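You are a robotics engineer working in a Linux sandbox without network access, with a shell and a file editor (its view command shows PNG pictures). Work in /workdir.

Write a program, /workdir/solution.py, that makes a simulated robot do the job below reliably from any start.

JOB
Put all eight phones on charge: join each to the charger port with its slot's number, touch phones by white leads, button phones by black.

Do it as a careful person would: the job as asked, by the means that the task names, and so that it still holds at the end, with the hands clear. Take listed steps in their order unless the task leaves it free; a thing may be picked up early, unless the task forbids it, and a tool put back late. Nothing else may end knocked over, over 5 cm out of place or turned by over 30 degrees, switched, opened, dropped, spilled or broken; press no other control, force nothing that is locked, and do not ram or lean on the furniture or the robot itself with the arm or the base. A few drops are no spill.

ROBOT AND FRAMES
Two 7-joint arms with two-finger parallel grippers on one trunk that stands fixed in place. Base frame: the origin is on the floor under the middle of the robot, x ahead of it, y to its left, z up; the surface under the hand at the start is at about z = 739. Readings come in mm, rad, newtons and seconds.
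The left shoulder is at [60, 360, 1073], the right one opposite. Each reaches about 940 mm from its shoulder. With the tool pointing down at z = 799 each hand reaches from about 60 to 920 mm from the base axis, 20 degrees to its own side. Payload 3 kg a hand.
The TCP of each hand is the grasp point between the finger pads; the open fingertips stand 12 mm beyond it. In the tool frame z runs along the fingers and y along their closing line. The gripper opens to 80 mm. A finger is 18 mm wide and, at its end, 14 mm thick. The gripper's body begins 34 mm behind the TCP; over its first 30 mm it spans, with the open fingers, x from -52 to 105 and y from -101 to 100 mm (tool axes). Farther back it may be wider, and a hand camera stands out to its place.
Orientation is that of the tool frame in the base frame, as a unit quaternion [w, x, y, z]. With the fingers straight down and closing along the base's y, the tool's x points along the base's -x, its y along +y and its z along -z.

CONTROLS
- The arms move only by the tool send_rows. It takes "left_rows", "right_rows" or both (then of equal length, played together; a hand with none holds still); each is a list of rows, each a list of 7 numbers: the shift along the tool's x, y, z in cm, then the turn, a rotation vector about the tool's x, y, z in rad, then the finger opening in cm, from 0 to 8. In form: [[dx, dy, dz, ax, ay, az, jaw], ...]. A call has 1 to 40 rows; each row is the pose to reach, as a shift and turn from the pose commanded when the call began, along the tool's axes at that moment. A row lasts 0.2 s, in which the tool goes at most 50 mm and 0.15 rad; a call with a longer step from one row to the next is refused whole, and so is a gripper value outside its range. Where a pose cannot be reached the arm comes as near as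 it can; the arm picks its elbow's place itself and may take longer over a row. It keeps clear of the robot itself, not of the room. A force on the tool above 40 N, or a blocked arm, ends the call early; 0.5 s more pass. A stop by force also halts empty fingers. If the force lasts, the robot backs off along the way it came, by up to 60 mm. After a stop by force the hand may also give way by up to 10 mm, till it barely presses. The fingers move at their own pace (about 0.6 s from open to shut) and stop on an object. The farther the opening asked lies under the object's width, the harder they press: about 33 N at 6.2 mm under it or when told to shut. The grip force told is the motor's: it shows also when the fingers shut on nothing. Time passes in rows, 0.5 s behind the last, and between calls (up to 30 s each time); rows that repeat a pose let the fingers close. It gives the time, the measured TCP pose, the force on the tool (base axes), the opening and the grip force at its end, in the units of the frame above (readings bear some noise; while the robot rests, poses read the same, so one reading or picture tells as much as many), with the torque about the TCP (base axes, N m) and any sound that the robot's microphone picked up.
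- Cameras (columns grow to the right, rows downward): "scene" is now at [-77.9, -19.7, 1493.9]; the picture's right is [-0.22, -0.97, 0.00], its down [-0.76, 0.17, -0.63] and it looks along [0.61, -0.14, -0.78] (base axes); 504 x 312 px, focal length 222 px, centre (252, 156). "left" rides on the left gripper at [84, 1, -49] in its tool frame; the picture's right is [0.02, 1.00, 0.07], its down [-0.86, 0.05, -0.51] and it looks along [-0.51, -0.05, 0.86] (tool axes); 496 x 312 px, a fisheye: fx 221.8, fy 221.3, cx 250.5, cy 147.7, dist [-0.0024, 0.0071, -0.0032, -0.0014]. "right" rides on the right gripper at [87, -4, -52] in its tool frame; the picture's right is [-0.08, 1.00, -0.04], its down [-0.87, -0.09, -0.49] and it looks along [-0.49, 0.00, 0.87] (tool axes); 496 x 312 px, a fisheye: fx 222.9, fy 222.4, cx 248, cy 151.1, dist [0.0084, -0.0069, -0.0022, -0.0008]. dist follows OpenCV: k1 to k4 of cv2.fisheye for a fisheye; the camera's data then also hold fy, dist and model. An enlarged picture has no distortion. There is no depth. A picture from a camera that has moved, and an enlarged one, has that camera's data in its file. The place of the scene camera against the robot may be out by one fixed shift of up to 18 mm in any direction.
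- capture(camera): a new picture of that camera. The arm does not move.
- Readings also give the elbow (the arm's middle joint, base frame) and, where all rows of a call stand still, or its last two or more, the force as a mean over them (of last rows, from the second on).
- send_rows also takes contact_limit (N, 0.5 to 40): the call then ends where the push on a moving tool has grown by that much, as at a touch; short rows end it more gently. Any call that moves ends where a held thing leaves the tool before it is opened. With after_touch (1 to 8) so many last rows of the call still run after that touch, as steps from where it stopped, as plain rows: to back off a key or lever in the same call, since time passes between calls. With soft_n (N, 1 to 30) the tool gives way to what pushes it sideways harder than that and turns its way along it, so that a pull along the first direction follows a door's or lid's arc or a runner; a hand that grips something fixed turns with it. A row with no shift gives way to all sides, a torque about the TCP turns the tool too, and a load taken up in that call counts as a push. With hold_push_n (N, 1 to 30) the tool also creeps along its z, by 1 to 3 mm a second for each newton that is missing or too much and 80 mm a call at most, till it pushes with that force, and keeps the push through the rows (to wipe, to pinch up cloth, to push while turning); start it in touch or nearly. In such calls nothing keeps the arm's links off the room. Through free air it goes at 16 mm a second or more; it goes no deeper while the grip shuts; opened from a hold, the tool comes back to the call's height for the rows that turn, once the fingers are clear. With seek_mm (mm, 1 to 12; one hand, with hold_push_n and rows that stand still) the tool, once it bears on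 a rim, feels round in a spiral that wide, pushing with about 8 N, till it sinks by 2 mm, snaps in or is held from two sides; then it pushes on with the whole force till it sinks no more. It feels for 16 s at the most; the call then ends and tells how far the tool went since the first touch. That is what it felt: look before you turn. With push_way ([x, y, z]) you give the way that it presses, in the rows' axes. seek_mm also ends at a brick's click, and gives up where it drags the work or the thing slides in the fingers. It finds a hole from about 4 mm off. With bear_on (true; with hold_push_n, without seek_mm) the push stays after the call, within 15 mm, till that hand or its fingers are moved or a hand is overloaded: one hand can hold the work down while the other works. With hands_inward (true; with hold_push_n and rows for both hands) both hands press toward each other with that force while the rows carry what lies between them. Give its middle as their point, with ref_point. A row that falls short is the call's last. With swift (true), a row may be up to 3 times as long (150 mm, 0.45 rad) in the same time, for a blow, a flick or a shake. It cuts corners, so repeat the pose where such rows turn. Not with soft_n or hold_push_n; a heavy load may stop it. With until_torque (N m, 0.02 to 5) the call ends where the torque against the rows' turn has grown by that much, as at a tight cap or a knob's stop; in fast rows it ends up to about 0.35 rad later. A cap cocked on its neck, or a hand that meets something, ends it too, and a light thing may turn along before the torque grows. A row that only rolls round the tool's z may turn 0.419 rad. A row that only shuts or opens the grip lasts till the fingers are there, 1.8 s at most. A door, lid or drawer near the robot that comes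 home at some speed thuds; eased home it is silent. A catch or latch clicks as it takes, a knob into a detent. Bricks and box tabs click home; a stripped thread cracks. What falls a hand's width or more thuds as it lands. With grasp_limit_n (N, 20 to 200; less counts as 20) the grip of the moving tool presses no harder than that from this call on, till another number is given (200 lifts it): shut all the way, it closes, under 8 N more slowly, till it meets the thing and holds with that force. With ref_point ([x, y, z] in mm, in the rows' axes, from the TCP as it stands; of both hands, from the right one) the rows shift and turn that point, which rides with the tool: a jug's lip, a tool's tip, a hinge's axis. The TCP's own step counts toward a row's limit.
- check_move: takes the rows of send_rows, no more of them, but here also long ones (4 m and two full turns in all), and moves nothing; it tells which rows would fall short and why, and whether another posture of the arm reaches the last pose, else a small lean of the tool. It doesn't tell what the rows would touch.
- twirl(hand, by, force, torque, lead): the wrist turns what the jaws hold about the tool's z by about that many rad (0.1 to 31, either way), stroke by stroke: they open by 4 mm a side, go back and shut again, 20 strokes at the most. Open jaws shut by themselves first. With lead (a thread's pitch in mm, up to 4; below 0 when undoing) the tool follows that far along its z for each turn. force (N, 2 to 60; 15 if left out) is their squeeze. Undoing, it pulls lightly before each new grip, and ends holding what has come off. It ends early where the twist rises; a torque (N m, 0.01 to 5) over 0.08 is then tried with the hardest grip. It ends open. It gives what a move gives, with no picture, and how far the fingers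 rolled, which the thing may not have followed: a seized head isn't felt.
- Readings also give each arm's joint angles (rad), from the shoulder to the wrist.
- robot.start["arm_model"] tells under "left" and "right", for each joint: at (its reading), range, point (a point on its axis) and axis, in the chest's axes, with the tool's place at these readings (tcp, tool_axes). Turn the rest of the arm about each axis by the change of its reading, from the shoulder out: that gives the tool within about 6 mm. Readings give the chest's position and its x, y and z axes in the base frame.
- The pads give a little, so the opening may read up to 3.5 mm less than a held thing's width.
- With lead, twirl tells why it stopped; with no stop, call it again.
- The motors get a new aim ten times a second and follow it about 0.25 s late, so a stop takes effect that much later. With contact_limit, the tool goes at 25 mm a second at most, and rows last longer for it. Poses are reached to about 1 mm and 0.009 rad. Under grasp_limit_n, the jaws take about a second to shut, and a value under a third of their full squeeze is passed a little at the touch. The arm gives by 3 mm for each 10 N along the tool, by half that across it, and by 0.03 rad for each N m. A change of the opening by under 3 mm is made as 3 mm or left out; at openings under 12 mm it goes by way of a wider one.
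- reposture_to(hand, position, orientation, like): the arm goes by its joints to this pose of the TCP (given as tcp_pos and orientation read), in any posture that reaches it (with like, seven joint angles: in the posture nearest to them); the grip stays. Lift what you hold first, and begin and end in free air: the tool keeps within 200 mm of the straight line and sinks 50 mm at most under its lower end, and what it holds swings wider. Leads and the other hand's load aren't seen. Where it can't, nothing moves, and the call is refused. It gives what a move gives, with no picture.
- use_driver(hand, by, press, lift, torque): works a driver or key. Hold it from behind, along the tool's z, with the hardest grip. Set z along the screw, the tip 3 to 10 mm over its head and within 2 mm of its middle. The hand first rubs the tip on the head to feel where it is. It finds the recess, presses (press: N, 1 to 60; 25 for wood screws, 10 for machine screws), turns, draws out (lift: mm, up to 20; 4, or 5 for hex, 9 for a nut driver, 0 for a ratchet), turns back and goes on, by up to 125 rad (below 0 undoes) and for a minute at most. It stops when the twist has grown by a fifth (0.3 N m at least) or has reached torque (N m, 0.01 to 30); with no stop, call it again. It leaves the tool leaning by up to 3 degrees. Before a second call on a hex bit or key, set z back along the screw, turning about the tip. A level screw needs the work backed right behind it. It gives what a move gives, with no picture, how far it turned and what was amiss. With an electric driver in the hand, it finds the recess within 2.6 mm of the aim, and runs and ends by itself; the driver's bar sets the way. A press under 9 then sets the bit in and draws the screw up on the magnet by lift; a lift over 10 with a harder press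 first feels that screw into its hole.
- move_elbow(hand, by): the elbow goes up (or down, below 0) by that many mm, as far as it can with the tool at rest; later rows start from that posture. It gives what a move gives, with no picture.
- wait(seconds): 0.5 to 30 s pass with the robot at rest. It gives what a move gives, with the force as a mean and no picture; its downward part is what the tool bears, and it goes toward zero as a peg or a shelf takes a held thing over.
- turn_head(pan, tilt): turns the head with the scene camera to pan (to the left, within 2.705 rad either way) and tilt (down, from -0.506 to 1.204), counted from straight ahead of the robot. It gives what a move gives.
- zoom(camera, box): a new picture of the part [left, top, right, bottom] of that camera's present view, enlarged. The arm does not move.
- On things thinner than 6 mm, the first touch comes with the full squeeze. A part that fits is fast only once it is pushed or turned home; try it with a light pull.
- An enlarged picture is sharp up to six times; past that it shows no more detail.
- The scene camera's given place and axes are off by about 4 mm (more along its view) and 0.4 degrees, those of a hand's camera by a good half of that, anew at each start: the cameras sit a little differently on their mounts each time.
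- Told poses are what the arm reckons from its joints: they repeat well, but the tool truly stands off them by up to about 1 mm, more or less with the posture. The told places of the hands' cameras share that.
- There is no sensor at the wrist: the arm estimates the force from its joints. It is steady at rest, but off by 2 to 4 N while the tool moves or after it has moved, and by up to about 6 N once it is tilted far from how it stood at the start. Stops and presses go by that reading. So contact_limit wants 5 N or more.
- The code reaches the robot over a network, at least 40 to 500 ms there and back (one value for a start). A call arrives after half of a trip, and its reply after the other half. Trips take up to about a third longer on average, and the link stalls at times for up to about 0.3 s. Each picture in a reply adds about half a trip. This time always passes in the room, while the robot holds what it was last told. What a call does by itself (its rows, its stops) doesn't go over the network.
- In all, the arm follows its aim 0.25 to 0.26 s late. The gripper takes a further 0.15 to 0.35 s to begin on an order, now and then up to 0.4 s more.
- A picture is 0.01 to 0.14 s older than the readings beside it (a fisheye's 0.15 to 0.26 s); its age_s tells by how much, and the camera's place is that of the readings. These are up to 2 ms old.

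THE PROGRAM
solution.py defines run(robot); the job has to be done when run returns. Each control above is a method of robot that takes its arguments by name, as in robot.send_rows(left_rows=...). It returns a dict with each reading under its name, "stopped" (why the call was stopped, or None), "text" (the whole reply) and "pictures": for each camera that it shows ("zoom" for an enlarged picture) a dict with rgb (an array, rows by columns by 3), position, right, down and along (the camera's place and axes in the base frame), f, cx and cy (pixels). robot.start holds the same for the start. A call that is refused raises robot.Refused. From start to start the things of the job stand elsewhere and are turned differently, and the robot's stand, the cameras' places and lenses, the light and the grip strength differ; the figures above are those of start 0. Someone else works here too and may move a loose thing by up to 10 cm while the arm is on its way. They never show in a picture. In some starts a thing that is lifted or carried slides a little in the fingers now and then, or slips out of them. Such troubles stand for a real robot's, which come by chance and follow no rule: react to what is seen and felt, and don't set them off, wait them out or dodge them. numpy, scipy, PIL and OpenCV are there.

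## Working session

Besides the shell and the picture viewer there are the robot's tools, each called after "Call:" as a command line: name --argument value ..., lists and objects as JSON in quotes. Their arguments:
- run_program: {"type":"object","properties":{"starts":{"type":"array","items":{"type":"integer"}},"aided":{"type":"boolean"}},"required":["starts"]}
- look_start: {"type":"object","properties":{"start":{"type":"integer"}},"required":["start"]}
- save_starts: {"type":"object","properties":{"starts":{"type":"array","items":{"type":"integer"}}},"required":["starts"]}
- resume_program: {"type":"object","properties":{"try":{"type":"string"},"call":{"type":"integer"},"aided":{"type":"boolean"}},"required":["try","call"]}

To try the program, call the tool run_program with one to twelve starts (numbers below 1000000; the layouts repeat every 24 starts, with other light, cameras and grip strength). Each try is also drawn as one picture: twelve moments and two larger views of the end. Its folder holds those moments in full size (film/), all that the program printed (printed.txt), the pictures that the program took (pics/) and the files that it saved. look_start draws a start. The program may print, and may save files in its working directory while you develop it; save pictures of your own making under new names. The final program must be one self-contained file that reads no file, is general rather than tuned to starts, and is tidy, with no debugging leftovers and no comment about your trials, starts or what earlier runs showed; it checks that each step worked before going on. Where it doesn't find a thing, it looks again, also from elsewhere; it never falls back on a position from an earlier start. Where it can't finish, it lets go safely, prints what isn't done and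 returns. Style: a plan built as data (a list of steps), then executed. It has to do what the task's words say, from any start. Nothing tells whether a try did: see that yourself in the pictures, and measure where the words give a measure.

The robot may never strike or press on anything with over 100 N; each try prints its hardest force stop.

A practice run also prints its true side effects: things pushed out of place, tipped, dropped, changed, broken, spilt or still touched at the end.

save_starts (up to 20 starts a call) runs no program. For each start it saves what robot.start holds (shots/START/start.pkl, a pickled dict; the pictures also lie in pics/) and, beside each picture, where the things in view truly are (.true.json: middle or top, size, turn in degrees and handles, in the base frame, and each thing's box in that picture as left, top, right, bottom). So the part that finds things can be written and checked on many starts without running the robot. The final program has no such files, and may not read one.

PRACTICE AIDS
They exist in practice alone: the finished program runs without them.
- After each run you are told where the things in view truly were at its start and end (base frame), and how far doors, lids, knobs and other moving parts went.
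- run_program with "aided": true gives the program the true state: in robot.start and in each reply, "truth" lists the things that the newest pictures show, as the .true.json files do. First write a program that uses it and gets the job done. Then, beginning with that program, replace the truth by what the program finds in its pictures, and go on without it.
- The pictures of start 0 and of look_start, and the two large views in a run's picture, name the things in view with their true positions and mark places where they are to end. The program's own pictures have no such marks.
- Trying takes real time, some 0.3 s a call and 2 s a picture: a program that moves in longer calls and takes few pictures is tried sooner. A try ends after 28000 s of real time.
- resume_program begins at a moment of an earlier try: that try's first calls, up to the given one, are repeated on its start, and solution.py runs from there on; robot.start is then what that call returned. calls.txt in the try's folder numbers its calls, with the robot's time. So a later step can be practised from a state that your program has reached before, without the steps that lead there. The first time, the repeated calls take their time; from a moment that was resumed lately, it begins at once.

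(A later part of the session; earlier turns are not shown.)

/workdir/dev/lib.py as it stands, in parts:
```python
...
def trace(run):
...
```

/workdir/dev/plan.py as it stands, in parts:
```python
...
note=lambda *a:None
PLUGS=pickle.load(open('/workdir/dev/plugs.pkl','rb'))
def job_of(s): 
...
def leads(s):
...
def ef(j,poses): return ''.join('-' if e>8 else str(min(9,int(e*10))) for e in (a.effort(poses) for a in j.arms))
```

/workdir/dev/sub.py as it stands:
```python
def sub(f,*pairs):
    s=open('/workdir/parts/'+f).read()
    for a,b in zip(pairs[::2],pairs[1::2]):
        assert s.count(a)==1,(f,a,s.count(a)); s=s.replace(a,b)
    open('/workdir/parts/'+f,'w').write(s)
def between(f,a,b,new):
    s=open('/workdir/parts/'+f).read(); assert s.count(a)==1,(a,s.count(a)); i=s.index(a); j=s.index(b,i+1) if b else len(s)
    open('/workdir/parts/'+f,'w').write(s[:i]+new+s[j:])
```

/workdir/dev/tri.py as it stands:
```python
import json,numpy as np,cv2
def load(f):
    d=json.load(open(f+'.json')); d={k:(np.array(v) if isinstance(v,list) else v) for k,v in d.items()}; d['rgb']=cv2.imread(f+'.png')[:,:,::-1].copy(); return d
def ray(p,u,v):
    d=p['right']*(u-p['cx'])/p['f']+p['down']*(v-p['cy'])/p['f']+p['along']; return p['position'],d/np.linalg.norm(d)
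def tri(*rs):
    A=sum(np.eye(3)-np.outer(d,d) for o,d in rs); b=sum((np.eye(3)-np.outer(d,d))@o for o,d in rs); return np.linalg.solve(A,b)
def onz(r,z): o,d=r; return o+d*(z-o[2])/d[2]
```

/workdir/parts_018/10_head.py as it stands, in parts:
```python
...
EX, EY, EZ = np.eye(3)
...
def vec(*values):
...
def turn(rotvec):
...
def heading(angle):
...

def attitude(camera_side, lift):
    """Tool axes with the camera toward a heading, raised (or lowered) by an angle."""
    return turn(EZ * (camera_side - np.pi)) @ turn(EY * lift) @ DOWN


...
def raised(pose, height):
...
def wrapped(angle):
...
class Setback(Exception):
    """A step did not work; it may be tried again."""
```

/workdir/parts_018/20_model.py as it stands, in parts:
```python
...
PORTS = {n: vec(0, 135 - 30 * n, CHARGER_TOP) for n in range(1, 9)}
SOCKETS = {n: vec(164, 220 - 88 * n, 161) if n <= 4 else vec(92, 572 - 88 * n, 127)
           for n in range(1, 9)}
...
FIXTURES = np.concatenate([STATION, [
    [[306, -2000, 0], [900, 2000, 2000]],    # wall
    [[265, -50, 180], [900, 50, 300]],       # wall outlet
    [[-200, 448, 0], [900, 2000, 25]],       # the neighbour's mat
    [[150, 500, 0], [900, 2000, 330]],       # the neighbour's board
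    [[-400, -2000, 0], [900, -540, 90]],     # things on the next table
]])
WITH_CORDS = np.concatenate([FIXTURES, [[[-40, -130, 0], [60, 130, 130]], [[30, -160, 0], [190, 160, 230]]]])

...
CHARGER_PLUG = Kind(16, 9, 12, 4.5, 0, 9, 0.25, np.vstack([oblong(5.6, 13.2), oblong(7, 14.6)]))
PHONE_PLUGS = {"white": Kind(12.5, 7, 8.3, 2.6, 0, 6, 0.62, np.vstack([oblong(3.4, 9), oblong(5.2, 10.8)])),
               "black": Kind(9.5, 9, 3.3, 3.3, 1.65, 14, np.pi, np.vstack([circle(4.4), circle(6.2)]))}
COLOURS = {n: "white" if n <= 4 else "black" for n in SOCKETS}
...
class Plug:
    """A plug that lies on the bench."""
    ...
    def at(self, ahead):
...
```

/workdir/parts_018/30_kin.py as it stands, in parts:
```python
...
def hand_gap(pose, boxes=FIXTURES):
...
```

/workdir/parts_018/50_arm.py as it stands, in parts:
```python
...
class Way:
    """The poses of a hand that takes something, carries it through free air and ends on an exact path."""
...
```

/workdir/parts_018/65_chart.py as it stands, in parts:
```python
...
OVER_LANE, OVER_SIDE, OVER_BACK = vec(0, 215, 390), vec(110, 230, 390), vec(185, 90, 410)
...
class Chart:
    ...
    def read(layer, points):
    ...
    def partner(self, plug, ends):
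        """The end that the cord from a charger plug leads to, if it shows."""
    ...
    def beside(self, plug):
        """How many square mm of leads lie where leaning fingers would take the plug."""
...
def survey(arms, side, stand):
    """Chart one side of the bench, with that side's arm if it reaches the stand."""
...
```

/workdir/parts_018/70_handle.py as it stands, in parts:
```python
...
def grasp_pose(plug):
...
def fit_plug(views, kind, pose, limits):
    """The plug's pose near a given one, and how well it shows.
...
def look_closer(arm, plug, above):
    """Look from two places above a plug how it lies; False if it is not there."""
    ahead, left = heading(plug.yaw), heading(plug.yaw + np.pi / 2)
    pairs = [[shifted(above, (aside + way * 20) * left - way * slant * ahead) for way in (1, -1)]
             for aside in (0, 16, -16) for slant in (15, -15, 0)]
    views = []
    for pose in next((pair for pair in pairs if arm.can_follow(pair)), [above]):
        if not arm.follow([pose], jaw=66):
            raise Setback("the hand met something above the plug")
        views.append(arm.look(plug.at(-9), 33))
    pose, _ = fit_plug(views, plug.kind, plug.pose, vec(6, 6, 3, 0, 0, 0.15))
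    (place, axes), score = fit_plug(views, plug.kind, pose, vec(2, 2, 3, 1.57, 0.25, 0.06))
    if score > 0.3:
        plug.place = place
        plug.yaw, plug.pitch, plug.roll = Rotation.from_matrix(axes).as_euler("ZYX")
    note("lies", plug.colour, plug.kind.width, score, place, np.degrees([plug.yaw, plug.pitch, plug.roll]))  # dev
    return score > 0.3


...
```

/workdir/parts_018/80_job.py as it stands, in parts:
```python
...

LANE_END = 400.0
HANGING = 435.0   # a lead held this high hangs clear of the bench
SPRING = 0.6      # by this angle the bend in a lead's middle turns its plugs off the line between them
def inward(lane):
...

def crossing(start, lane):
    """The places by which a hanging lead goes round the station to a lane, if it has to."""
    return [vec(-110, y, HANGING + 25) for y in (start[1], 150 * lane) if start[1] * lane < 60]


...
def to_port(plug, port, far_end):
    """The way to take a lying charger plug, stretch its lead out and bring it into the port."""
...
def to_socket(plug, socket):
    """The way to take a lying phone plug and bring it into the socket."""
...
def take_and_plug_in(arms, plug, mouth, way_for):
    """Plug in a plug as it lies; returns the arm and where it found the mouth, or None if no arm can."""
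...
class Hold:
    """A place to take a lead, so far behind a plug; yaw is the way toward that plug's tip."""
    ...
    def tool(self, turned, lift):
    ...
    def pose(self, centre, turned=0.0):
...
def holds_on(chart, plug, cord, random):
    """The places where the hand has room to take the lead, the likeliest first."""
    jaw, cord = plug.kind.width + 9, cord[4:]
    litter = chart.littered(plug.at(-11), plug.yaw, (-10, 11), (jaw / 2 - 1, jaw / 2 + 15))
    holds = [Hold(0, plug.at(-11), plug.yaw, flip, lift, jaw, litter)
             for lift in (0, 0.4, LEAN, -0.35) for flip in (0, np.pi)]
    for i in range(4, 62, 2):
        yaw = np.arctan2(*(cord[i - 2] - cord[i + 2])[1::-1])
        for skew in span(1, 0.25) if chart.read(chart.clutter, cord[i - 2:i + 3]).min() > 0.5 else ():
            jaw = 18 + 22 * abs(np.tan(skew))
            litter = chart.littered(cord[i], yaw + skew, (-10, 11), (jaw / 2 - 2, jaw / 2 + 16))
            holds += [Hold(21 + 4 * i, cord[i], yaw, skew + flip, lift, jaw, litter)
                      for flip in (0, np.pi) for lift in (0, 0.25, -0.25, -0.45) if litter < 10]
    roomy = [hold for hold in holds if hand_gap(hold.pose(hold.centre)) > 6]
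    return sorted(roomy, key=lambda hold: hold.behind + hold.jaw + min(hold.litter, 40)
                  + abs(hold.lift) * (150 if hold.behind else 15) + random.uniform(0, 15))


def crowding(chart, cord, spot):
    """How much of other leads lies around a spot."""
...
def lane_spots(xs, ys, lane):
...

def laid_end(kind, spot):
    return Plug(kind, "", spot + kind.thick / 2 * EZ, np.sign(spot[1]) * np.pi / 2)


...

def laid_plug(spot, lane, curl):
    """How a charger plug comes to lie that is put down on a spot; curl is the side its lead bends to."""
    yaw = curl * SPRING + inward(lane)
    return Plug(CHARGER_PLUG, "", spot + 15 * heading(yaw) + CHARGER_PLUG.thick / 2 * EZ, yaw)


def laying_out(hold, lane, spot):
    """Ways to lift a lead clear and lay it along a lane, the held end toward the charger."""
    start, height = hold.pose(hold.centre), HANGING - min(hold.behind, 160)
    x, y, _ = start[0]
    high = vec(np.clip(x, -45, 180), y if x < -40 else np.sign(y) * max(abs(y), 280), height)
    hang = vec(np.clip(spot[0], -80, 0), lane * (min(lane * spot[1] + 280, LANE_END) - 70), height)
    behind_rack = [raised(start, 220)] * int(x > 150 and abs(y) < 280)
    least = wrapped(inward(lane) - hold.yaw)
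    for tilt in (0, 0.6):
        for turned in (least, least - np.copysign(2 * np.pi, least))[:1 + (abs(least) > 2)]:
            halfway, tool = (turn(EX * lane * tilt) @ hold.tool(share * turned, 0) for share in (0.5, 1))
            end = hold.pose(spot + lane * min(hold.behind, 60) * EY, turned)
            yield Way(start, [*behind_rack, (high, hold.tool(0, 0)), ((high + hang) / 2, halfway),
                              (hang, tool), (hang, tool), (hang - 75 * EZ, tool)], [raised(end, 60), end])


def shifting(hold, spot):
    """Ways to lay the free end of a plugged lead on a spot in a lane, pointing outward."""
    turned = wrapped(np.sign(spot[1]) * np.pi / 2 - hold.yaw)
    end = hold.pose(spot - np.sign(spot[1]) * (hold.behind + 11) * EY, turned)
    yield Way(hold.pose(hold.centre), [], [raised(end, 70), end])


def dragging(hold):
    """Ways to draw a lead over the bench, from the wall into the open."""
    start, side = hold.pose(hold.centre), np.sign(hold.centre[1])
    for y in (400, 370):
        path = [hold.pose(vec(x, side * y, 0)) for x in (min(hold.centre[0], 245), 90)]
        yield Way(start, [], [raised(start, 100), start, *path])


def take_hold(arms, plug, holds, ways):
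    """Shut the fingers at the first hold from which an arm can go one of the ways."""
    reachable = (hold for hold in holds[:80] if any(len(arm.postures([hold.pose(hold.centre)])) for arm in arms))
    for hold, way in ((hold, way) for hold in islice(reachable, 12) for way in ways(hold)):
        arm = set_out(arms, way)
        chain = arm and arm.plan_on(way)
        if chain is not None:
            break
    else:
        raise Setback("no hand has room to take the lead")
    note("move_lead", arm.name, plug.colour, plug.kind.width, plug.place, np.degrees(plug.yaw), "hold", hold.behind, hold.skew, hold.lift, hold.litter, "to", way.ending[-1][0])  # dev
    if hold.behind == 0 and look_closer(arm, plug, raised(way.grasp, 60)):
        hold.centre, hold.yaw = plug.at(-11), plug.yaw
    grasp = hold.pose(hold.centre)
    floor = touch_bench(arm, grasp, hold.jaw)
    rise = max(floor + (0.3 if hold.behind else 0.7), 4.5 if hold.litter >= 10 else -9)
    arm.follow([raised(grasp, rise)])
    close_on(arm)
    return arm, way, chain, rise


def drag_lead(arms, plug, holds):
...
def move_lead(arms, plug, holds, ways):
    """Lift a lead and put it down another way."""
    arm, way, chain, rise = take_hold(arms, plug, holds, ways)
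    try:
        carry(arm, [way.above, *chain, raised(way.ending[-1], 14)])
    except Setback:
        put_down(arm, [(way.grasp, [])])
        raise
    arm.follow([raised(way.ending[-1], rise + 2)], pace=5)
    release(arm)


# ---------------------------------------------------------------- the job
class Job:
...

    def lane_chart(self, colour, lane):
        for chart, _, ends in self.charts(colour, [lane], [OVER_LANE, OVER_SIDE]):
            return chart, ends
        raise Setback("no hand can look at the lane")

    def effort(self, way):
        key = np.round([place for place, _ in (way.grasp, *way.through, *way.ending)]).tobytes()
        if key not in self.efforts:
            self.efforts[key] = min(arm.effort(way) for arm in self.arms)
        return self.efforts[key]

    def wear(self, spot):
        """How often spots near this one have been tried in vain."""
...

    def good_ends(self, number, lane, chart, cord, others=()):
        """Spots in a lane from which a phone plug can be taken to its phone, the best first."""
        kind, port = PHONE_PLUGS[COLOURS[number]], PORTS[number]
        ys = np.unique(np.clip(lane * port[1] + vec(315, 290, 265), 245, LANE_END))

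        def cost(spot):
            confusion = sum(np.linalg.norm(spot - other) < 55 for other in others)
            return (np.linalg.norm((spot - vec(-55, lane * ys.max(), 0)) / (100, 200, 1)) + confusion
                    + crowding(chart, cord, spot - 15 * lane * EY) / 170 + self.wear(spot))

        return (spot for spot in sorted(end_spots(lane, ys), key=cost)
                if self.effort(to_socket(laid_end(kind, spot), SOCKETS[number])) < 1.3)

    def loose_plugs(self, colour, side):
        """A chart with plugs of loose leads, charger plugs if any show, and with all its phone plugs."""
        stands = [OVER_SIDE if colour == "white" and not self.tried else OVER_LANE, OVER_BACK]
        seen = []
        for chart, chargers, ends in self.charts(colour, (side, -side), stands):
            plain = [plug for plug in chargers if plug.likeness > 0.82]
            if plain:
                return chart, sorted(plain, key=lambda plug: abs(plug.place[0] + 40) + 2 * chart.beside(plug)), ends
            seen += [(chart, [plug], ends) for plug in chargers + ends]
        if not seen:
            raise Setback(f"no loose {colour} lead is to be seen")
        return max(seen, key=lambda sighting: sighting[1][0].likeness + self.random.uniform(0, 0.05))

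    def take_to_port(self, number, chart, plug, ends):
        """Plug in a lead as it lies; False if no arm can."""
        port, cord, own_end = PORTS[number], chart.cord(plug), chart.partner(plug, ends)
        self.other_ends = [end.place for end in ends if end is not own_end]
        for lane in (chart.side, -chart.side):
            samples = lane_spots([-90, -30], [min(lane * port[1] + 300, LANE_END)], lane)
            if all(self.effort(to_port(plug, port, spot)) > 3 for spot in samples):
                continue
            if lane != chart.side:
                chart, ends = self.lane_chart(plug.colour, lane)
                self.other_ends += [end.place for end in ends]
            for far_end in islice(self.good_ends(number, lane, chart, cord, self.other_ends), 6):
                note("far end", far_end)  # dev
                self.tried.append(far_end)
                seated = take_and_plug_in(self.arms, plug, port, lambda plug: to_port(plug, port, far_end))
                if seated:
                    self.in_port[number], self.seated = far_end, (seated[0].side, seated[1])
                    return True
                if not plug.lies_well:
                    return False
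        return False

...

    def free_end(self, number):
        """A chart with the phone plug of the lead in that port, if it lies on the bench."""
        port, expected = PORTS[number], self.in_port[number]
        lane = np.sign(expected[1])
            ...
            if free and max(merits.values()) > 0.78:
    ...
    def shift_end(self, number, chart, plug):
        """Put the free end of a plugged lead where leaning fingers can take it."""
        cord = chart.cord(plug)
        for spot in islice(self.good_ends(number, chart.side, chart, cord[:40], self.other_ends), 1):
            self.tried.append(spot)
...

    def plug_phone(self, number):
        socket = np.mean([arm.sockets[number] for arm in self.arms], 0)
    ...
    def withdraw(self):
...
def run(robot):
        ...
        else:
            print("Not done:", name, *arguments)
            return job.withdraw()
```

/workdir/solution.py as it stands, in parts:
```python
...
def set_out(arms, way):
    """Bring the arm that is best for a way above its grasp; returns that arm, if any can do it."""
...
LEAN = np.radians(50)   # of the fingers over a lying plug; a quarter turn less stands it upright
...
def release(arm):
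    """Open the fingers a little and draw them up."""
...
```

View /workdir/pics/a.png

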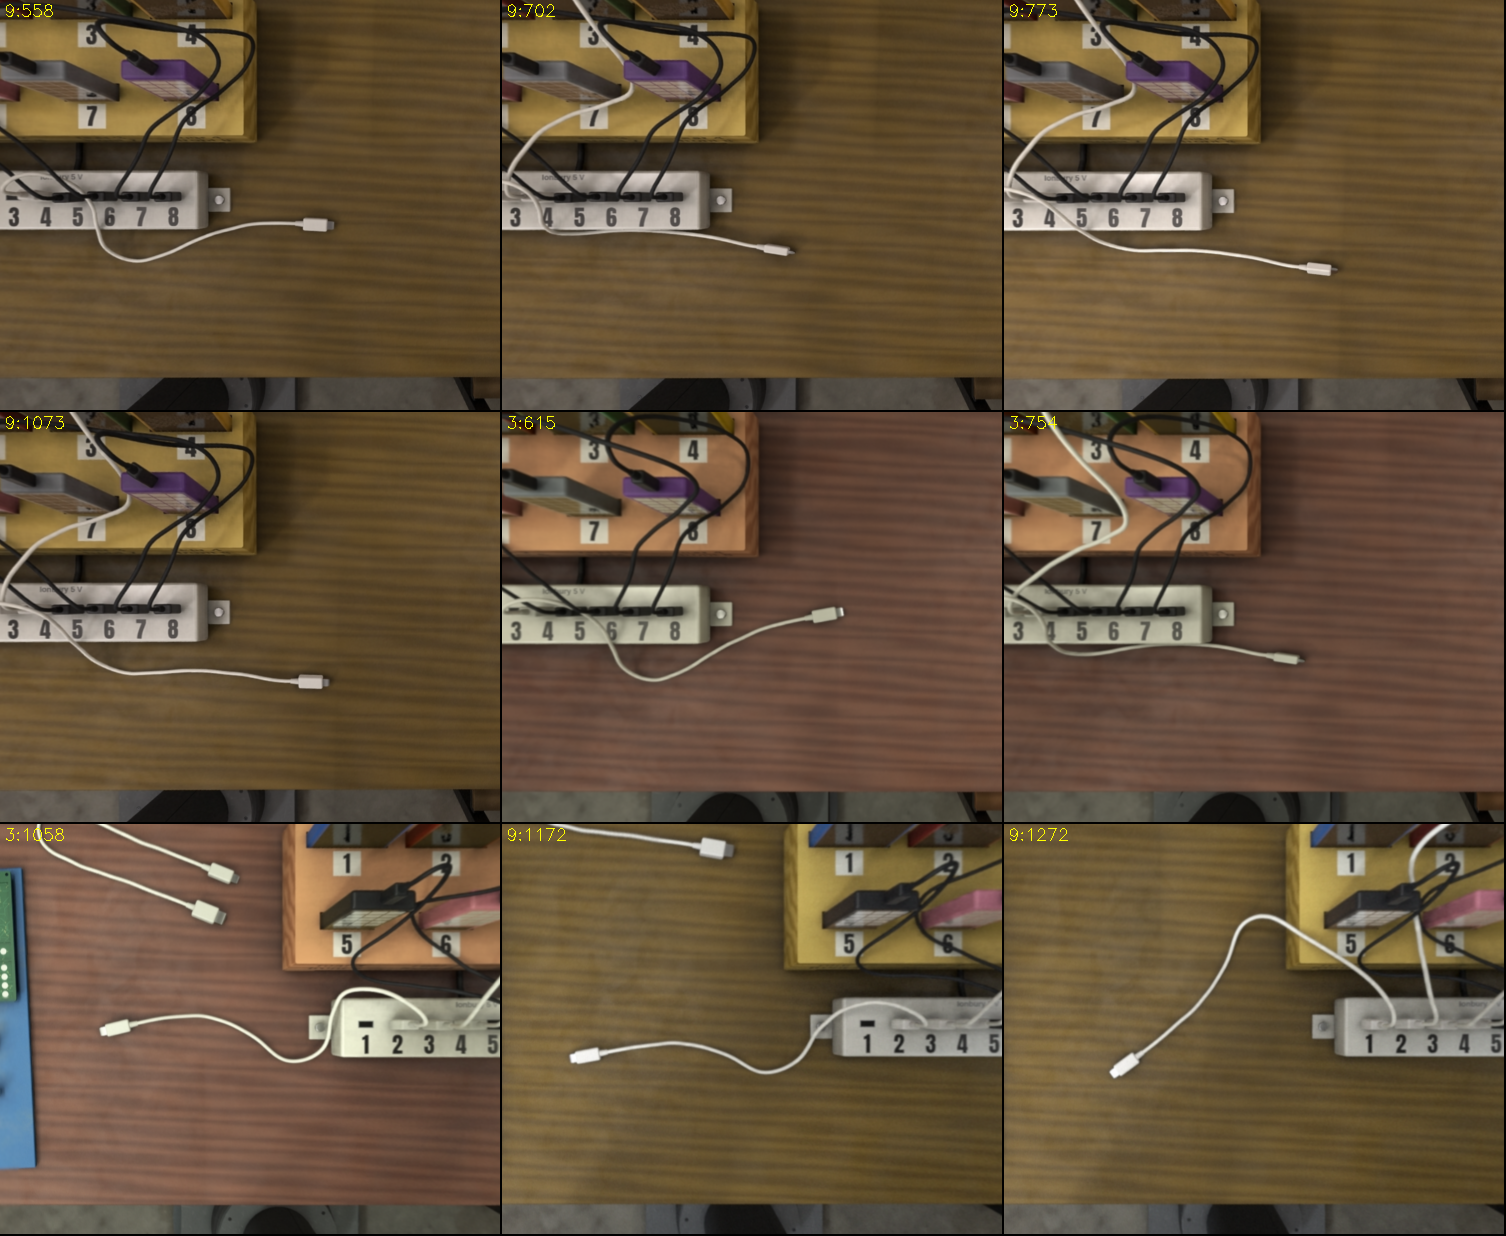

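```bash
cd /workdir && python - <<'E'
exec(open('dev/lib.py').read())
for d in sorted(glob.glob('runs/*/trace.pkl')):
    r=d.split('/')[1]; T=trace(r); out=[]; grips=0; last=0
    for i,(c,n,k,rep) in enumerate(T):
        h='left' if 'left_rows' in k or k.get('hand')=='left' else 'right'
        if n=='send_rows':
            j=k[h+'_rows'][-1][6]
            if j==0 and last!=0: grips+=1; t0=rep['clock']; p0=np.array(rep[h+'_tcp_pos'])
            last=j
        if rep.get('stopped') and 'left the tool' in rep['stopped']:
            out.append(f"{c}:{n[:4]} grip#{grips} dt={rep['clock']-t0:.0f} d={(np.array(rep[h+'_tcp_pos'])-p0).round().astype(int).tolist()}")
    if out: print(r,grips,out)
    else: print(r,grips,end='; ')
E
echo; grep -h " touch " runs/018_start*/log.txt | awk '{printf "%s ",$4}'
```

```text
015_start3 1; 016_start1 5; 016_start3 19; 016_start9 2; 017_start0 7; 017_start1 5; 017_start10 6; 017_start11 28; 017_start2 13; 017_start3 9; 017_start4 4; 017_start5 6; 017_start6 3; 017_start7 0; 017_start8 7; 017_start9 9; 018_start3 27 ['998:send grip#23 dt=2 d=[0, 1, 100]']
018_start9 30; 
-0.33 0.07 -0.23 0.07 -2.46 -0.22 0.55 -0.22 0.14 -2.66 -2.06 -0.13 0.28 0.07 -0.42 -0.53 0.18 0.18 -2.75 -2.85 -2.75 -0.23 -2.66 -2.56 -1.96 -2.86 -2.06 0.10 1.71 0.90 0.40 0.00 -0.37 2.54 2.13 -0.27 -0.27 0.10 -0.16 0.90 0.46 0.10 0.24 -0.26 -0.06 1.51 -0.16 -0.26 0.14 1.21 1.25 1.51 1.00 -0.37 -0.47 -0.27 -0.47 
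```

```bash
cd /workdir && python - <<'E'
exec(open('dev/sub.py').read())
sub('20_model.py','''WITH_CORDS =''','''WITH_PLUGS = np.concatenate([FIXTURES, [[[-6, -115, 0], [6, 115, 75]]]])
WITH_CORDS =''')
sub('70_handle.py','''    pose, _ = fit_plug(views, plug.kind, plug.pose, vec(6, 6, 3, 0, 0, 0.15))
    (place, axes), score = fit_plug(views, plug.kind, pose, vec(2, 2, 3, 1.57, 0.25, 0.06))
''','''    place, axes = plug.place, turn(EZ * plug.yaw)
    for limits in (vec(6, 6, 3.3, 0, 0, 0.15), vec(2, 2, 3.3, 1.57, 0.25, 0.06)):
        on_bench = vec(*place[:2], plug.kind.thick / 2 + 2.6), axes
        (place, axes), score = fit_plug(views, plug.kind, on_bench, limits)
''')
between('80_job.py','def laid_end(','def laid_plug(','''def laid_end(kind, port, spot):
    """A plug on a spot that points away from the port."""
    return Plug(kind, "", spot + kind.thick / 2 * EZ, np.arctan2(*(spot - port)[1::-1]))


def end_spots(port, lane, reach):
    """Spots in a lane, so far from a port or a little less, where leaning fingers have room for a plug."""
    spots = [vec(x, lane * min(lane * port[1] + np.sqrt(far ** 2 - x ** 2), LANE_END), 0)
             for x in range(-135, 1, 15) for far in reach - vec(0, 22, 44)]
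    return [spot for spot in np.unique(spots, axis=0)
            if hand_gap(grasp_pose(laid_end(CHARGER_PLUG, port, spot)), WITH_PLUGS) > 12]


''')
E
cat > /tmp/t.py <<'E'
exec(open('dev/plan.py').read())
j=job_of(9)
for n,lane in ((3,-1),(4,-1),(6,1),(5,1),(2,1),(8,-1)):
  for reach in (262,325):
    port=PORTS[n]; k=PHONE_PLUGS[COLOURS[n]]
    S=end_spots(port,lane,reach)
    if len(S)>8: S=S[::len(S)//6]
    print(n,reach,[(*s[:2].round().astype(int).tolist(),ef(j,to_socket(laid_end(k,port,s),SOCKETS[n]))) for s in S])
for yaw in (-70,-90,-110,-125):
  print(yaw)
  for x in (-150,-135,-120,-105,-90,-75): print(x,[int(hand_gap(grasp_pose(Plug(CHARGER_PLUG,'',vec(x,y,4),np.radians(yaw))),WITH_PLUGS)) for y in range(-140,-261,-15)])
E
python /tmp/t.py
```

```text
3 262 []
3 325 [(-135, -251, '01'), (-135, -226, '01'), (-120, -257, '01'), (-105, -263, '01'), (-90, -267, '01')]
4 262 []
4 325 [(-135, -281, '01'), (-135, -231, '01'), (-120, -263, '11'), (-105, -293, '01'), (-105, -246, '01'), (-90, -274, '11'), (-60, -304, '11'), (-30, -309, '21')]
6 262 []
6 325 [(-135, 201, '01'), (-135, 226, '01'), (-135, 251, '01'), (-120, 233, '01'), (-120, 257, '01'), (-105, 239, '11'), (-105, 263, '01'), (-90, 267, '01')]
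5 262 [(-135, 210, '00'), (-120, 218, '00')]
5 325 [(-135, 231, '00'), (-135, 281, '00'), (-120, 263, '00'), (-105, 246, '00'), (-105, 293, '10'), (-90, 297, '10'), (-60, 304, '11'), (-30, 309, '00'), (0, 310, '11')]
2 262 [(-135, 246, '00'), (-120, 283, '00'), (-105, 315, '00'), (-75, 303, '00'), (-60, 330, '00'), (-30, 313, '01'), (-15, 337, '01')]
2 325 [(-135, 321, '01'), (-120, 377, '11'), (-90, 364, '11'), (-60, 350, '01'), (-45, 397, '11'), (-15, 378, '11')]
8 262 [(-135, -330, '12'), (-120, -287, '01'), (-90, -327, '11'), (-60, -360, '91'), (-45, -318, '21'), (-15, -345, '-1')]
8 325 [(-135, -400, '-2'), (-120, -383, '-2'), (-105, -366, '42'), (-75, -400, '-2'), (-60, -380, '-1'), (-30, -384, '-1'), (0, -386, '-1')]
-70
-150 [40, 40, 40, 40, 40, 42, 44, 51, 55]
-135 [27, 27, 27, 27, 27, 27, 30, 36, 42]
-120 [12, 12, 12, 12, 12, 12, 18, 22, 30]
-105 [-2, -2, -2, -2, -2, -2, 7, 11, 22]
-90 [-5, -5, -5, -5, -5, -4, 3, 7, 20]
-75 [-5, -5, -5, -5, -5, -4, 3, 7, 13]
-90
-150 [17, 17, 17, 17, 18, 19, 27, 39, 45]
-135 [2, 2, 2, 2, 5, 8, 20, 28, 36]
-120 [-5, -5, -5, -4, 3, 6, 12, 15, 26]
-105 [-5, -5, -5, -4, -2, -2, -2, 6, 21]
-90 [-5, -5, -5, -5, -5, -5, -5, 6, 11]
-75 [-5, -5, -5, -5, -5, -5, -5, 0, 6]
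-110
-150 [3, 3, 3, 7, 8, 19, 25, 32, 41]
-135 [-5, -5, -5, -5, 1, 10, 14, 23, 34]
-120 [-5, -5, -5, -5, -2, 1, 7, 16, 28]
-105 [-5, -5, -5, -5, -5, -1, 4, 14, 18]
-90 [-5, -5, -5, -5, -5, 0, 0, 2, 8]
-75 [-11, -11, -11, -11, -11, -11, -11, -8, 0]
-125
-150 [-5, -5, 3, 6, 10, 19, 26, 27, 30]
-135 [-5, -5, -3, 0, 4, 14, 15, 16, 19]
-120 [-5, -5, -5, -1, 1, 1, 3, 7, 11]
-105 [-10, -10, -10, -10, -10, -10, -7, 0, 6]
-90 [-19, -19, -19, -19, -19, -19, -16, -7, 4]
-75 [-23, -23, -23, -23, -23, -23, -19, -9, 2]
```

```bash
cd /workdir && cat > /tmp/t.py <<'E'
exec(open('dev/plan.py').read())
for s in (0,1,2,3,4,5,6,8,9,10,11):
    j=job_of(s); o=[]
    for n,side,p in leads(s):
        if n in (4,3):
            o.append(f"({p.place[0]:.0f},{p.place[1]:.0f},{np.degrees(p.yaw):.0f}) own:"+ef(j,to_port(p,PORTS[4],vec(-75,-300,0)))+' '+' '.join(f'{m}:'+ef(j,to_port(p,PORTS[m],vec(-60,min(400,PORTS[m][1]+315),0))) for m in (4,3,2,1)))
    print(s,' | '.join(o),flush=True)
    if s in (0,3,9):
        for x,y,yaw in ((40,-383,169),(-85,0,55),(-85,0,125),(-100,-80,55),(-100,-80,125),(-90,-190,55),(-90,-190,125),(0,-215,55),(0,-215,125),(-100,80,55),(-100,80,125)):
            p=Plug(CHARGER_PLUG,'',vec(x,y,4.5),np.radians(yaw)); print('    ',(x,y,yaw),*[f'{m}:'+ef(j,to_port(p,PORTS[m],vec(-60,min(400,PORTS[m][1]+315),0))) for m in (3,1)],end='')
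        print()
E
time python /tmp/t.py
```

```text
Traceback (most recent call last):
  File "/tmp/t.py", line 4, in <module>
    for n,side,p in leads(s):
                    ~~~~~^^^
  File "<string>", line 11, in leads
KeyError: 0

real	0m0.581s
user	0m0.579s
sys	0m0.098s
```

```bash
cd /workdir && sed -i 's/for s in (0,1,2,3,4,5,6,8,9,10,11):/for s in list(PLUGS)[:9]:/' /tmp/t.py && time timeout 570 python /tmp/t.py
```

```text
1 (35,-215,90) own:-6 4:-6 3:-9 2:-7 1:-5 | (182,-218,92) own:-6 4:-6 3:-6 2:-7 1:-6
2 (33,-208,78) own:-2 4:-- 3:-- 2:-- 1:-- | (230,-87,114) own:-- 4:-- 3:-- 2:-- 1:--
3 (44,-252,96) own:-1 4:-9 3:-- 2:-- 1:-- | (214,-192,106) own:-- 4:-- 3:-- 2:-- 1:--
     (40, -383, 169) 3:-- 1:--     (-85, 0, 55) 3:2- 1:2-     (-85, 0, 125) 3:-- 1:--     (-100, -80, 55) 3:-- 1:--     (-100, -80, 125) 3:-- 1:--     (-90, -190, 55) 3:-- 1:--     (-90, -190, 125) 3:-- 1:--     (0, -215, 55) 3:-- 1:--     (0, -215, 125) 3:-- 1:--     (-100, 80, 55) 3:-- 1:--     (-100, 80, 125) 3:-- 1:--
4 (27,-191,82) own:-2 4:-5 3:-7 2:-9 1:-9
5 (39,-264,88) own:-3 4:-5 3:-9 2:-7 1:-9 | (188,-209,100) own:-- 4:-- 3:-- 2:-- 1:--
6 (33,-231,98) own:-1 4:-9 3:-9 2:-- 1:-- | (237,-230,92) own:-- 4:-- 3:-- 2:-- 1:--
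7 (30,-183,92) own:-2 4:-7 3:-9 2:-- 1:-- | (106,-265,100) own:-6 4:-7 3:-9 2:-- 1:-9
8 (29,-213,104) own:-1 4:-9 3:-- 2:-- 1:-- | (223,-117,128) own:-- 4:-- 3:-- 2:-- 1:--
9 (36,-209,76) own:-2 4:-9 3:-9 2:-- 1:-- | (215,-239,112) own:-- 4:-- 3:-- 2:-- 1:--
     (40, -383, 169) 3:-9 1:--     (-85, 0, 55) 3:29 1:3-     (-85, 0, 125) 3:-- 1:--     (-100, -80, 55) 3:69 1:69     (-100, -80, 125) 3:-- 1:--     (-90, -190, 55) 3:-9 1:--     (-90, -190, 125) 3:-- 1:--     (0, -215, 55) 3:-9 1:--     (0, -215, 125) 3:-9 1:--     (-100, 80, 55) 3:-- 1:--     (-100, 80, 125) 3:-- 1:--
real	1m14.937s
user	1m14.340s
sys	0m0.084s
```

```bash
cd /workdir && cp parts_018/80_job.py parts_018/20_model.py parts/ && python - <<'E'
exec(open('dev/sub.py').read())
sub('80_job.py','''LANE_END = 400.0
''','''# A plugged lead's free end waits in a lane beside the charger: on the left (1) or on the right (-1).
LANES = {n: 1 if n <= 6 else -1 for n in PORTS}
LANE_END = 400.0
''','''    return [vec(-110, y, HANGING + 25) for y in (start[1], 150 * lane) if start[1] * lane < 60]
''','''    return [vec(-95, y, HANGING + 25) for y in (np.clip(start[1], -220, 220), 150 * lane) if start[1] * lane < 60]
''','''    least = wrapped(inward(lane) - hold.yaw)
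''','''    corners = [high, *crossing(high, lane), hang]
    least = wrapped(inward(lane) - hold.yaw)
''','''            halfway, tool = (turn(EX * lane * tilt) @ hold.tool(share * turned, 0) for share in (0.5, 1))
''','''            aloft = [(place, turn(EX * lane * tilt * share) @ hold.tool(share * turned, 0))
                     for place, share in zip(corners, np.linspace(0, 1, len(corners)))]
''','''[*behind_rack, (high, hold.tool(0, 0)), ((high + hang) / 2, halfway),
                              (hang, tool), (hang, tool), (hang - 75 * EZ, tool)], [raised(end, 60), end])''',
'''[*behind_rack, *aloft, aloft[-1], raised(aloft[-1], -75)], [raised(end, 60), end])''',
'corners = [high, *crossing(high, lane), hang]','corners = [high, *(crossing(high, lane) or [(high + hang) / 2]), hang]',
'''def good_ends(self, number, lane, chart, cord, others=()):
        """Spots in a lane from which''','''def good_ends(self, number, chart, cord, reach):
        """Spots in the chart's lane from which''',
'''        kind, port = PHONE_PLUGS[COLOURS[number]], PORTS[number]
        ys = np.unique(np.clip(lane * port[1] + vec(315, 290, 265), 245, LANE_END))''',
'''        kind, port, lane = PHONE_PLUGS[COLOURS[number]], PORTS[number], chart.side
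        ys = np.unique(np.clip(lane * port[1] + reach - vec(0, 25, 50), 245, LANE_END))''',
'for other in others)','for other in self.other_ends)',
'self.good_ends(number, chart.side, chart, cord[:40], self.other_ends)','self.good_ends(number, chart, cord[:40], 275)')
between('80_job.py','''        port, cord, own_end =''','    def free_end(','''        port, lane, cord, own_end = PORTS[number], LANES[number], chart.cord(plug), chart.partner(plug, ends)
        self.other_ends = [end.place for end in ends if end is not own_end]
        for far_end in islice(self.good_ends(number, chart, cord, 315), 6):
            note("far end", far_end)  # dev
            self.tried.append(far_end)
            seated = take_and_plug_in(self.arms, plug, port, lambda plug: to_port(plug, port, far_end))
            if seated:
                self.in_port[number], self.seated = far_end, (seated[0].side, seated[1])
            if seated or not plug.lies_well:
                return bool(seated)
        return False

    def may_take(self, number, plug):
        """How hard it would be to take a charger plug to its port from the way it lies."""
        port, lane = PORTS[number], LANES[number]
        far_ends = lane_spots([-90, -30], [min(lane * port[1] + 300, LANE_END)], lane)
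        return min(self.effort(to_port(plug, port, far_end)) for far_end in far_ends)

    def lay_ready(self, number, chart, plug):
        """Move a lead toward where its plug can be taken to the port; returns the side it is on then."""
        cord, lane = chart.cord(plug), LANES[number]
        holds = holds_on(chart, plug, cord, self.random)
        if holds and holds[0].behind and holds[0].centre[0] > 200:
            drag_lead(self.arms, plug, holds)
            return chart.side
        curl = 1 if (cord[-1] - plug.place) @ heading(plug.yaw + np.pi / 2) > 0 else -1
        target = chart if chart.side == lane else self.lane_chart(lane)

        def cost(spot):
            laid = laid_plug(spot, lane, curl)
            return ((self.may_take(number, laid) if hand_gap(grasp_pose(laid)) > 12 else 9)
                    + abs(lane * spot[1] - 170) / 400 + self.wear(spot) + crowding(target, cord, spot) / 300)

        spots = sorted([*lane_spots([-90, -50], [140, 190], lane), *lane_spots([0, 40], [215], lane),
                        *lane_spots([-85, -115], [80], lane)], key=cost)[:3]
        note("lay_ready", curl, [(round(float(cost(s)), 1), *s[:2].astype(int).tolist()) for s in spots])  # dev
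        self.tried.append(spots[0])
        move_lead(self.arms, plug, holds, lambda hold: (way for spot in spots for way in laying_out(hold, lane, spot)))
        return lane

    def plug_charger(self, number, side):
        for _ in range(5):
            chart, plugs, ends = self.loose_plugs(COLOURS[number], side)
            for plug in plugs if chart.side == LANES[number] else ():
                note("takeable?", plug.kind.width, plug.place, np.degrees(plug.yaw), "litter", chart.beside(plug))  # dev
                if (plug.kind is CHARGER_PLUG and chart.beside(plug) < 10 and self.may_take(number, plug) < 3
                        and self.take_to_port(number, chart, plug, ends)):
                    return
            side = self.lay_ready(number, chart, plugs[0])
        raise Setback(f"no {COLOURS[number]} lead could be laid ready")

''')
between('80_job.py','    def lane_chart(','    def effort(','''    def lane_chart(self, lane):
        chart = survey(self.arms, lane, OVER_LANE) or survey(self.arms, lane, OVER_SIDE)
        if not chart:
            raise Setback("no hand can look at the lane")
        return chart

''')
sub('80_job.py','port, lane, cord, own_end = PORTS[number], LANES[number], chart','port, cord, own_end = PORTS[number], chart')
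E
cat > /tmp/t.py <<'E'
exec(open('dev/plan.py').read())
for s in list(PLUGS)[:12]:
    j=job_of(s); o=[]
    for p in [p for n,side,p in leads(s) if n in (4,3) and p.place[0]<200]+[Plug(CHARGER_PLUG,'',vec(40,-383,4.5),np.radians(169))]:
        t=f"({p.place[0]:.0f},{p.place[1]:.0f},{np.degrees(p.yaw):.0f})"
        for spot in (vec(-50,190,0),vec(40,215,0)):
            t+=' '+'/'.join(ef(j,w) for f in (0,np.pi) for w in list(laying_out(Hold(0,p.at(-11),p.yaw,f,0,25,0),1,spot))[:2])
        o.append(t)
    print(s,' | '.join(o),'||',*[ef(j,to_port(laid_plug(sp,1,c),PORTS[1],vec(-60,400,0))) for c in (1,-1) for sp in (vec(-50,190,0),vec(40,215,0))],flush=True)
E
time timeout 570 python /tmp/t.py
```

```text
1 (35,-215,90) --/-2/-3/-3 --/-1/-2/-3 | (182,-218,92) --/--/-3/-3 --/--/-4/-2 | (40,-383,169) -1/-1/-4/-3 -0/-0/-4/-4 || -9 79 -- --
2 (33,-208,78) 79/54/9-/94 79/44/9-/98 | (40,-383,169) -2/-0/-4/-2 -3/-0/-8/-4 || 9- 4- -- --
3 (44,-252,96) -2/--/-3/-- -3/--/-7/-- | (40,-383,169) -1/-0/-3/-2 -4/-0/-6/-3 || 4- 2- -- --
4 (27,-191,82) --/-1/-4/-2 --/-1/-5/-5 | (40,-383,169) -0/-0/-2/-2 -0/-0/-5/-5 || 3- 29 -- --
5 (39,-264,88) --/-2/-7/-3 --/-2/-8/-3 | (188,-209,100) --/--/-2/-9 --/--/-3/-6 | (40,-383,169) -1/-1/-2/-3 -1/-1/-3/-2 || 79 37 -- --
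6 (33,-231,98) -2/--/-2/-- -2/--/-4/-- | (40,-383,169) -1/-1/-2/-2 -2/-1/-5/-3 || 5- 3- -- --
7 (30,-183,92) --/--/--/-- --/--/--/-- | (106,-265,100) -1/--/-2/-9 -1/--/-2/-9 | (40,-383,169) -1/-1/-2/-2 -1/-1/-3/-3 || 5- 3- -- --
8 (29,-213,104) 62/9-/93/-- 53/9-/65/-- | (40,-383,169) -1/-1/-3/-1 -3/-1/-6/-3 || 6- 6- -- --
9 (36,-209,76) --/--/-8/-2 --/--/-6/-4 | (40,-383,169) -0/-0/-2/-2 -1/-0/-5/-4 || 9- 5- -- --
10 (62,-236,92) --/--/-3/-- --/--/-6/-- | (129,-213,86) --/--/-9/-3 --/--/--/-5 | (40,-383,169) -1/-0/-3/-2 -2/-0/-5/-3 || 6- 3- -- --
11 (27,-258,96) -1/--/-3/-6 -2/--/-8/-6 | (195,-234,68) --/-3/-7/-4 --/-5/-9/-9 | (40,-383,169) -0/-0/-3/-2 -1/-0/-9/-6 || 79 3- -- --Traceback (most recent call last):
  File "/tmp/t.py", line 3, in <module>
    j=job_of(s); o=[]
  File "<string>", line 5, in job_of
  File "<string>", line 70, in mock_at
  File "<string>", line 67, in state
ValueError: max() iterable argument is empty

real	3m25.031s
user	3m23.181s
sys	0m0.134s
```

```bash
cd /workdir && python - <<'E'
exec(open('dev/sub.py').read())
sub('80_job.py','''LANES = {n: 1 if n <= 6 else -1 for n in PORTS}
LANE_END = 400.0
''','''LANE_START, LANE_END = 245.0, 400.0
''','''def crossing(''','''def lane_for(number, side, reach=300):
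    """The lane on that side, unless it begins too far from the port."""
    return side if LANE_START - side * PORTS[number][1] < reach else -side


def crossing(''',
'vec(0, 25, 50), 245, LANE_END)','vec(0, 25, 50), LANE_START, LANE_END)',
'def may_take(self, number, plug):','def port_effort(self, number, plug, lane):',
'port, lane = PORTS[number], LANES[number]','port = PORTS[number]',
'cord, lane = chart.cord(plug), LANES[number]','cord, lane = chart.cord(plug), lane_for(number, chart.side)',
'self.may_take(number, laid)','self.port_effort(number, laid, lane)',
'if chart.side == LANES[number] else ():','if chart.side == lane_for(number, chart.side) else ():',
'''chart.beside(plug) < 10 and self.may_take(number, plug) < 3
                        and self.take_to_port''','''chart.beside(plug) < 10
                        and self.port_effort(number, plug, chart.side) < 3
                        and self.take_to_port''')
between('80_job.py','def shifting(','def dragging(','''def shifting(hold, spot):
    """Ways to lay the free end of a plugged lead on a spot in a lane, pointing outward."""
    lane = np.sign(spot[1])
    turned, round_front = wrapped(lane * np.pi / 2 - hold.yaw), []
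    if lane * hold.centre[1] < 0:
        turned = wrapped(np.pi - hold.yaw) - lane * np.pi / 2
        round_front = [(vec(-130, 0, 200), hold.tool(wrapped(np.pi - hold.yaw), 0))]
    end = hold.pose(spot - lane * (hold.behind + 11) * EY, turned)
    yield Way(hold.pose(hold.centre), round_front, [raised(end, 70), end])


''')
between('80_job.py','''        cord = chart.cord(plug)
        for spot in islice''','    def plug_phone','''        cord, target = chart.cord(plug), chart
        # A flat plug needs slack in its cord to lie flat.
        reach = 300 if plug.kind.pin_round else 275 if plug.lies_well else LANE_START
        if lane_for(number, chart.side, reach) != chart.side:
            target = self.lane_chart(-chart.side)
            self.other_ends += [end.place for end in target.plugs(plug.colour) if end.kind is plug.kind]
        for spot in islice(self.good_ends(number, target, cord[:40], 275), 1):
            self.tried.append(spot)
            move_lead(self.arms, plug, holds_on(chart, plug, cord, self.random), lambda hold: shifting(hold, spot))
            self.in_port[number] = spot

''')
E
cat > /tmp/t.py <<'E'
exec(open('dev/plan.py').read())
for s in list(PLUGS)[:11]:
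    j=job_of(s); o=[]
    for p in [Plug(PHONE_PLUGS['white'],'',vec(x,y,4.5),np.radians(a)) for x,y,a in ((-50,-206,-98),(-5,-250,-80),(-118,-248,-110))]:
        t=f"({p.place[0]:.0f},{p.place[1]:.0f},{np.degrees(p.yaw):.0f})"
        for spot in (vec(-60,300,0),):
            t+=' '+'/'.join(ef(j,w) for l in (0,0.4) for f in (0,np.pi) for w in shifting(Hold(0,p.at(-11),p.yaw,f,l,25,0),spot))
        o.append(t)
    print(s,' | '.join(o),flush=True)
E
time timeout 570 python /tmp/t.py
```

```text
1 (-50,-206,-98) -6/--/--/-- | (-5,-250,-80) -4/--/-4/-- | (-118,-248,-110) -7/--/-6/--
2 (-50,-206,-98) 9-/64/--/-- | (-5,-250,-80) --/7-/9-/-- | (-118,-248,-110) 9-/76/3-/9-
3 (-50,-206,-98) 8-/74/--/-9 | (-5,-250,-80) --/9-/93/-- | (-118,-248,-110) 9-/7-/14/--
4 (-50,-206,-98) -5/-9/--/-- | (-5,-250,-80) -5/--/-2/-- | (-118,-248,-110) -8/-8/43/--
5 (-50,-206,-98) -9/3-/--/-- | (-5,-250,-80) -9/--/-6/-- | (-118,-248,-110) --/--/-9/--
6 (-50,-206,-98) 9-/55/--/-9 | (-5,-250,-80) --/6-/93/-- | (-118,-248,-110) --/5-/25/--
7 (-50,-206,-98) --/5-/--/-- | (-5,-250,-80) --/6-/-4/-- | (-118,-248,-110) --/--/39/--
8 (-50,-206,-98) 9-/64/--/-9 | (-5,-250,-80) --/6-/93/-- | (-118,-248,-110) --/6-/25/--
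9 (-50,-206,-98) --/38/--/-- | (-5,-250,-80) --/--/-2/-- | (-118,-248,-110) --/3-/34/--
10 (-50,-206,-98) 9-/54/--/-9 | (-5,-250,-80) --/6-/93/-- | (-118,-248,-110) 9-/5-/24/9-
11 (-50,-206,-98) -9/39/--/-- | (-5,-250,-80) -9/--/-1/-- | (-118,-248,-110) 99/45/22/--
real	1m27.688s
user	1m26.528s
sys	0m0.095s
```

```bash
cd /workdir && cat > /tmp/t.py <<'E'
exec(open('dev/plan.py').read())
def sh(hold,spot,endyaw,mid):
    turned = wrapped(np.pi - hold.yaw) - np.pi+np.radians(endyaw)
    end = hold.pose(spot - 11*heading(np.radians(endyaw)), turned)
    return Way(hold.pose(hold.centre), [(mid, hold.tool(wrapped(np.pi - hold.yaw), 0))], [raised(end, 70), end])
for s in (1,2,5,7,9):
    j=job_of(s); o=[]
    if s==1: print(j.arms[0].linkage.low,j.arms[0].linkage.high)
    p=Plug(PHONE_PLUGS['white'],'',vec(-50,-206,4.5),np.radians(-98))
    for spot,ey,mid in ((vec(-60,300,0),90,vec(-130,0,200)),(vec(-60,300,0),120,vec(-130,0,200)),(vec(-90,260,0),120,vec(-130,0,200)),(vec(-90,260,0),120,vec(-100,0,290)),(vec(-30,260,0),100,vec(-100,0,290))):
        o.append('/'.join(ef(j,sh(Hold(0,p.at(-11),p.yaw,f,l,25,0),spot,ey,mid)) for l in (0,0.25,-0.25) for f in (0,np.pi)))
    print(s,j.arms[0].frame[0].round(),'\n  '.join(['']+o),flush=True)
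E
time timeout 570 python /tmp/t.py
```

```text
[-2.86 -1.73 -2.86  0.1  -2.86 -0.58 -3.65] [2.86 1.73 2.86 3.04 2.86 3.12 2.08]
1 [ 452. -284.  745.] 
  -6/--/-5/--/-6/--
  -4/--/-4/--/-5/--
  -6/--/-5/--/-5/--
  -4/--/-3/--/-4/--
  -4/--/-4/--/-4/--
2 [462.   4. 743.] 
  9-/64/5-/9-/--/43
  9-/34/52/5-/--/23
  9-/44/42/67/--/23
  9-/44/42/67/--/22
  8-/34/33/47/--/23
5 [ 427. -154.  739.] 
  -9/3-/98/--/--/2-
  --/2-/97/--/--/1-
  -8/2-/96/--/-9/1-
  -9/1-/96/--/-9/1-
  -9/2-/87/--/-9/1-
7 [ 444. -111.  734.] 
  --/5-/67/9-/--/35
  -8/1-/44/2-/-9/15
  -9/1-/44/2-/-9/14
  -9/2-/53/2-/-9/14
  -7/2-/44/4-/-9/24
9 [482. -79. 745.] 
  --/38/64/6-/--/25
  -3/29/62/3-/-9/15
  -2/28/61/4-/-7/15
  -2/28/62/4-/-7/15
  -3/28/51/3-/-9/14
real	1m52.535s
user	1m51.532s
sys	0m0.105s
```

```bash
cd /workdir && python - <<'E'
exec(open('dev/sub.py').read())
between('80_job.py','def laid_end(','def laid_plug(','''def laid_end(number, spot):
    """The phone plug of a plugged lead as it lies on a spot, pointing away from the port."""
    kind = PHONE_PLUGS[COLOURS[number]]
    return Plug(kind, COLOURS[number], spot + kind.thick / 2 * EZ, bearing(spot - PORTS[number]))


''')
between('80_job.py','def shifting(','def dragging(','''def shifting(hold, laid):
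    """The way to lay a plugged lead's free end anew, round the charger's front if it changes lanes."""
    turned, round_front = wrapped(laid.yaw - hold.yaw), []
    if laid.place[1] * hold.centre[1] < 0:
        turned = wrapped(np.pi - hold.yaw) + wrapped(laid.yaw - np.pi)
        round_front = [(vec(-120, 0, 230), hold.tool(wrapped(np.pi - hold.yaw), 0))]
    end = hold.pose(laid.at(-hold.behind - 11), turned)
    return Way(hold.pose(hold.centre), round_front, [raised(end, 70), end])


''')
between('80_job.py','''        kind, port, lane = PHONE_PLUGS''','    def loose_plugs','''        lane = chart.side
        ys = np.unique(np.clip(lane * PORTS[number][1] + reach - vec(0, 25, 50), LANE_START, LANE_END))

        def cost(spot):
            confusion = sum(np.linalg.norm(spot - other) < 55 for other in self.other_ends)
            return (np.linalg.norm((spot - vec(-70, lane * ys.max(), 0)) / (100, 200, 1)) + confusion
                    + crowding(chart, cord, spot - 15 * lane * EY) / 170 + self.wear(spot))

        return (spot for spot in sorted(lane_spots(np.arange(-120, 1, 15), ys, lane), key=cost)
                if hand_gap(grasp_pose(laid_end(number, spot))) > 15
                and self.effort(to_socket(laid_end(number, spot), SOCKETS[number])) < 1.3)

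''')
between('80_job.py','''        for spot in islice(self.good_ends(number, target''','    def plug_phone','''        ends = [laid_end(number, spot) for spot in islice(self.good_ends(number, target, cord[:40], 265), 2)]
        self.tried += [end.place for end in ends[:1]]
        self.in_port[number] = move_lead(self.arms, plug, holds_on(chart, plug, cord, self.random),
                                         lambda hold: [shifting(hold, end) for end in ends])

''')
sub('10_head.py','def attitude(','''def bearing(way):
    return np.arctan2(way[1], way[0])


def attitude(''')
sub('80_job.py','np.arctan2(*(cord[i - 2] - cord[i + 2])[1::-1])','bearing(cord[i - 2] - cord[i + 2])',
'''    for hold, way in ((hold, way) for hold in islice(reachable, 12) for way in ways(hold)):
        arm = set_out(arms, way)
''','''    choices = [(hold, way) for hold in islice(reachable, 12) for way in ways(hold)]
    easy = ((hold, way) for hold, way in choices
            if hold.behind == choices[0][0].behind and any(arm.effort(way) < 0.6 for arm in arms))
    for hold, way in [*islice(easy, 1), *choices]:
        arm = set_out(arms, way)
''','''"""Lift a lead and put it down another way."""''','''"""Lift a lead and put it down another way; returns where."""''',
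'''rise + 2)], pace=5)
    release(arm)
''','''rise + 2)], pace=5)
    release(arm)
    return way.ending[-1][0]
''','for lift in (0, 0.4, LEAN, -0.35) for flip','for lift in (0, 0.3, LEAN, -0.3) for flip',
'''        else:
            print("Not done:", name, *arguments)
            return job.withdraw()''','''        else:
            print("Not done:", name, *arguments)
            if name != "connect":
                return job.withdraw()''')
E
python dev/mk.py && python -m pyflakes solution.py 2>/dev/null | head
```

```text
(no output)
```

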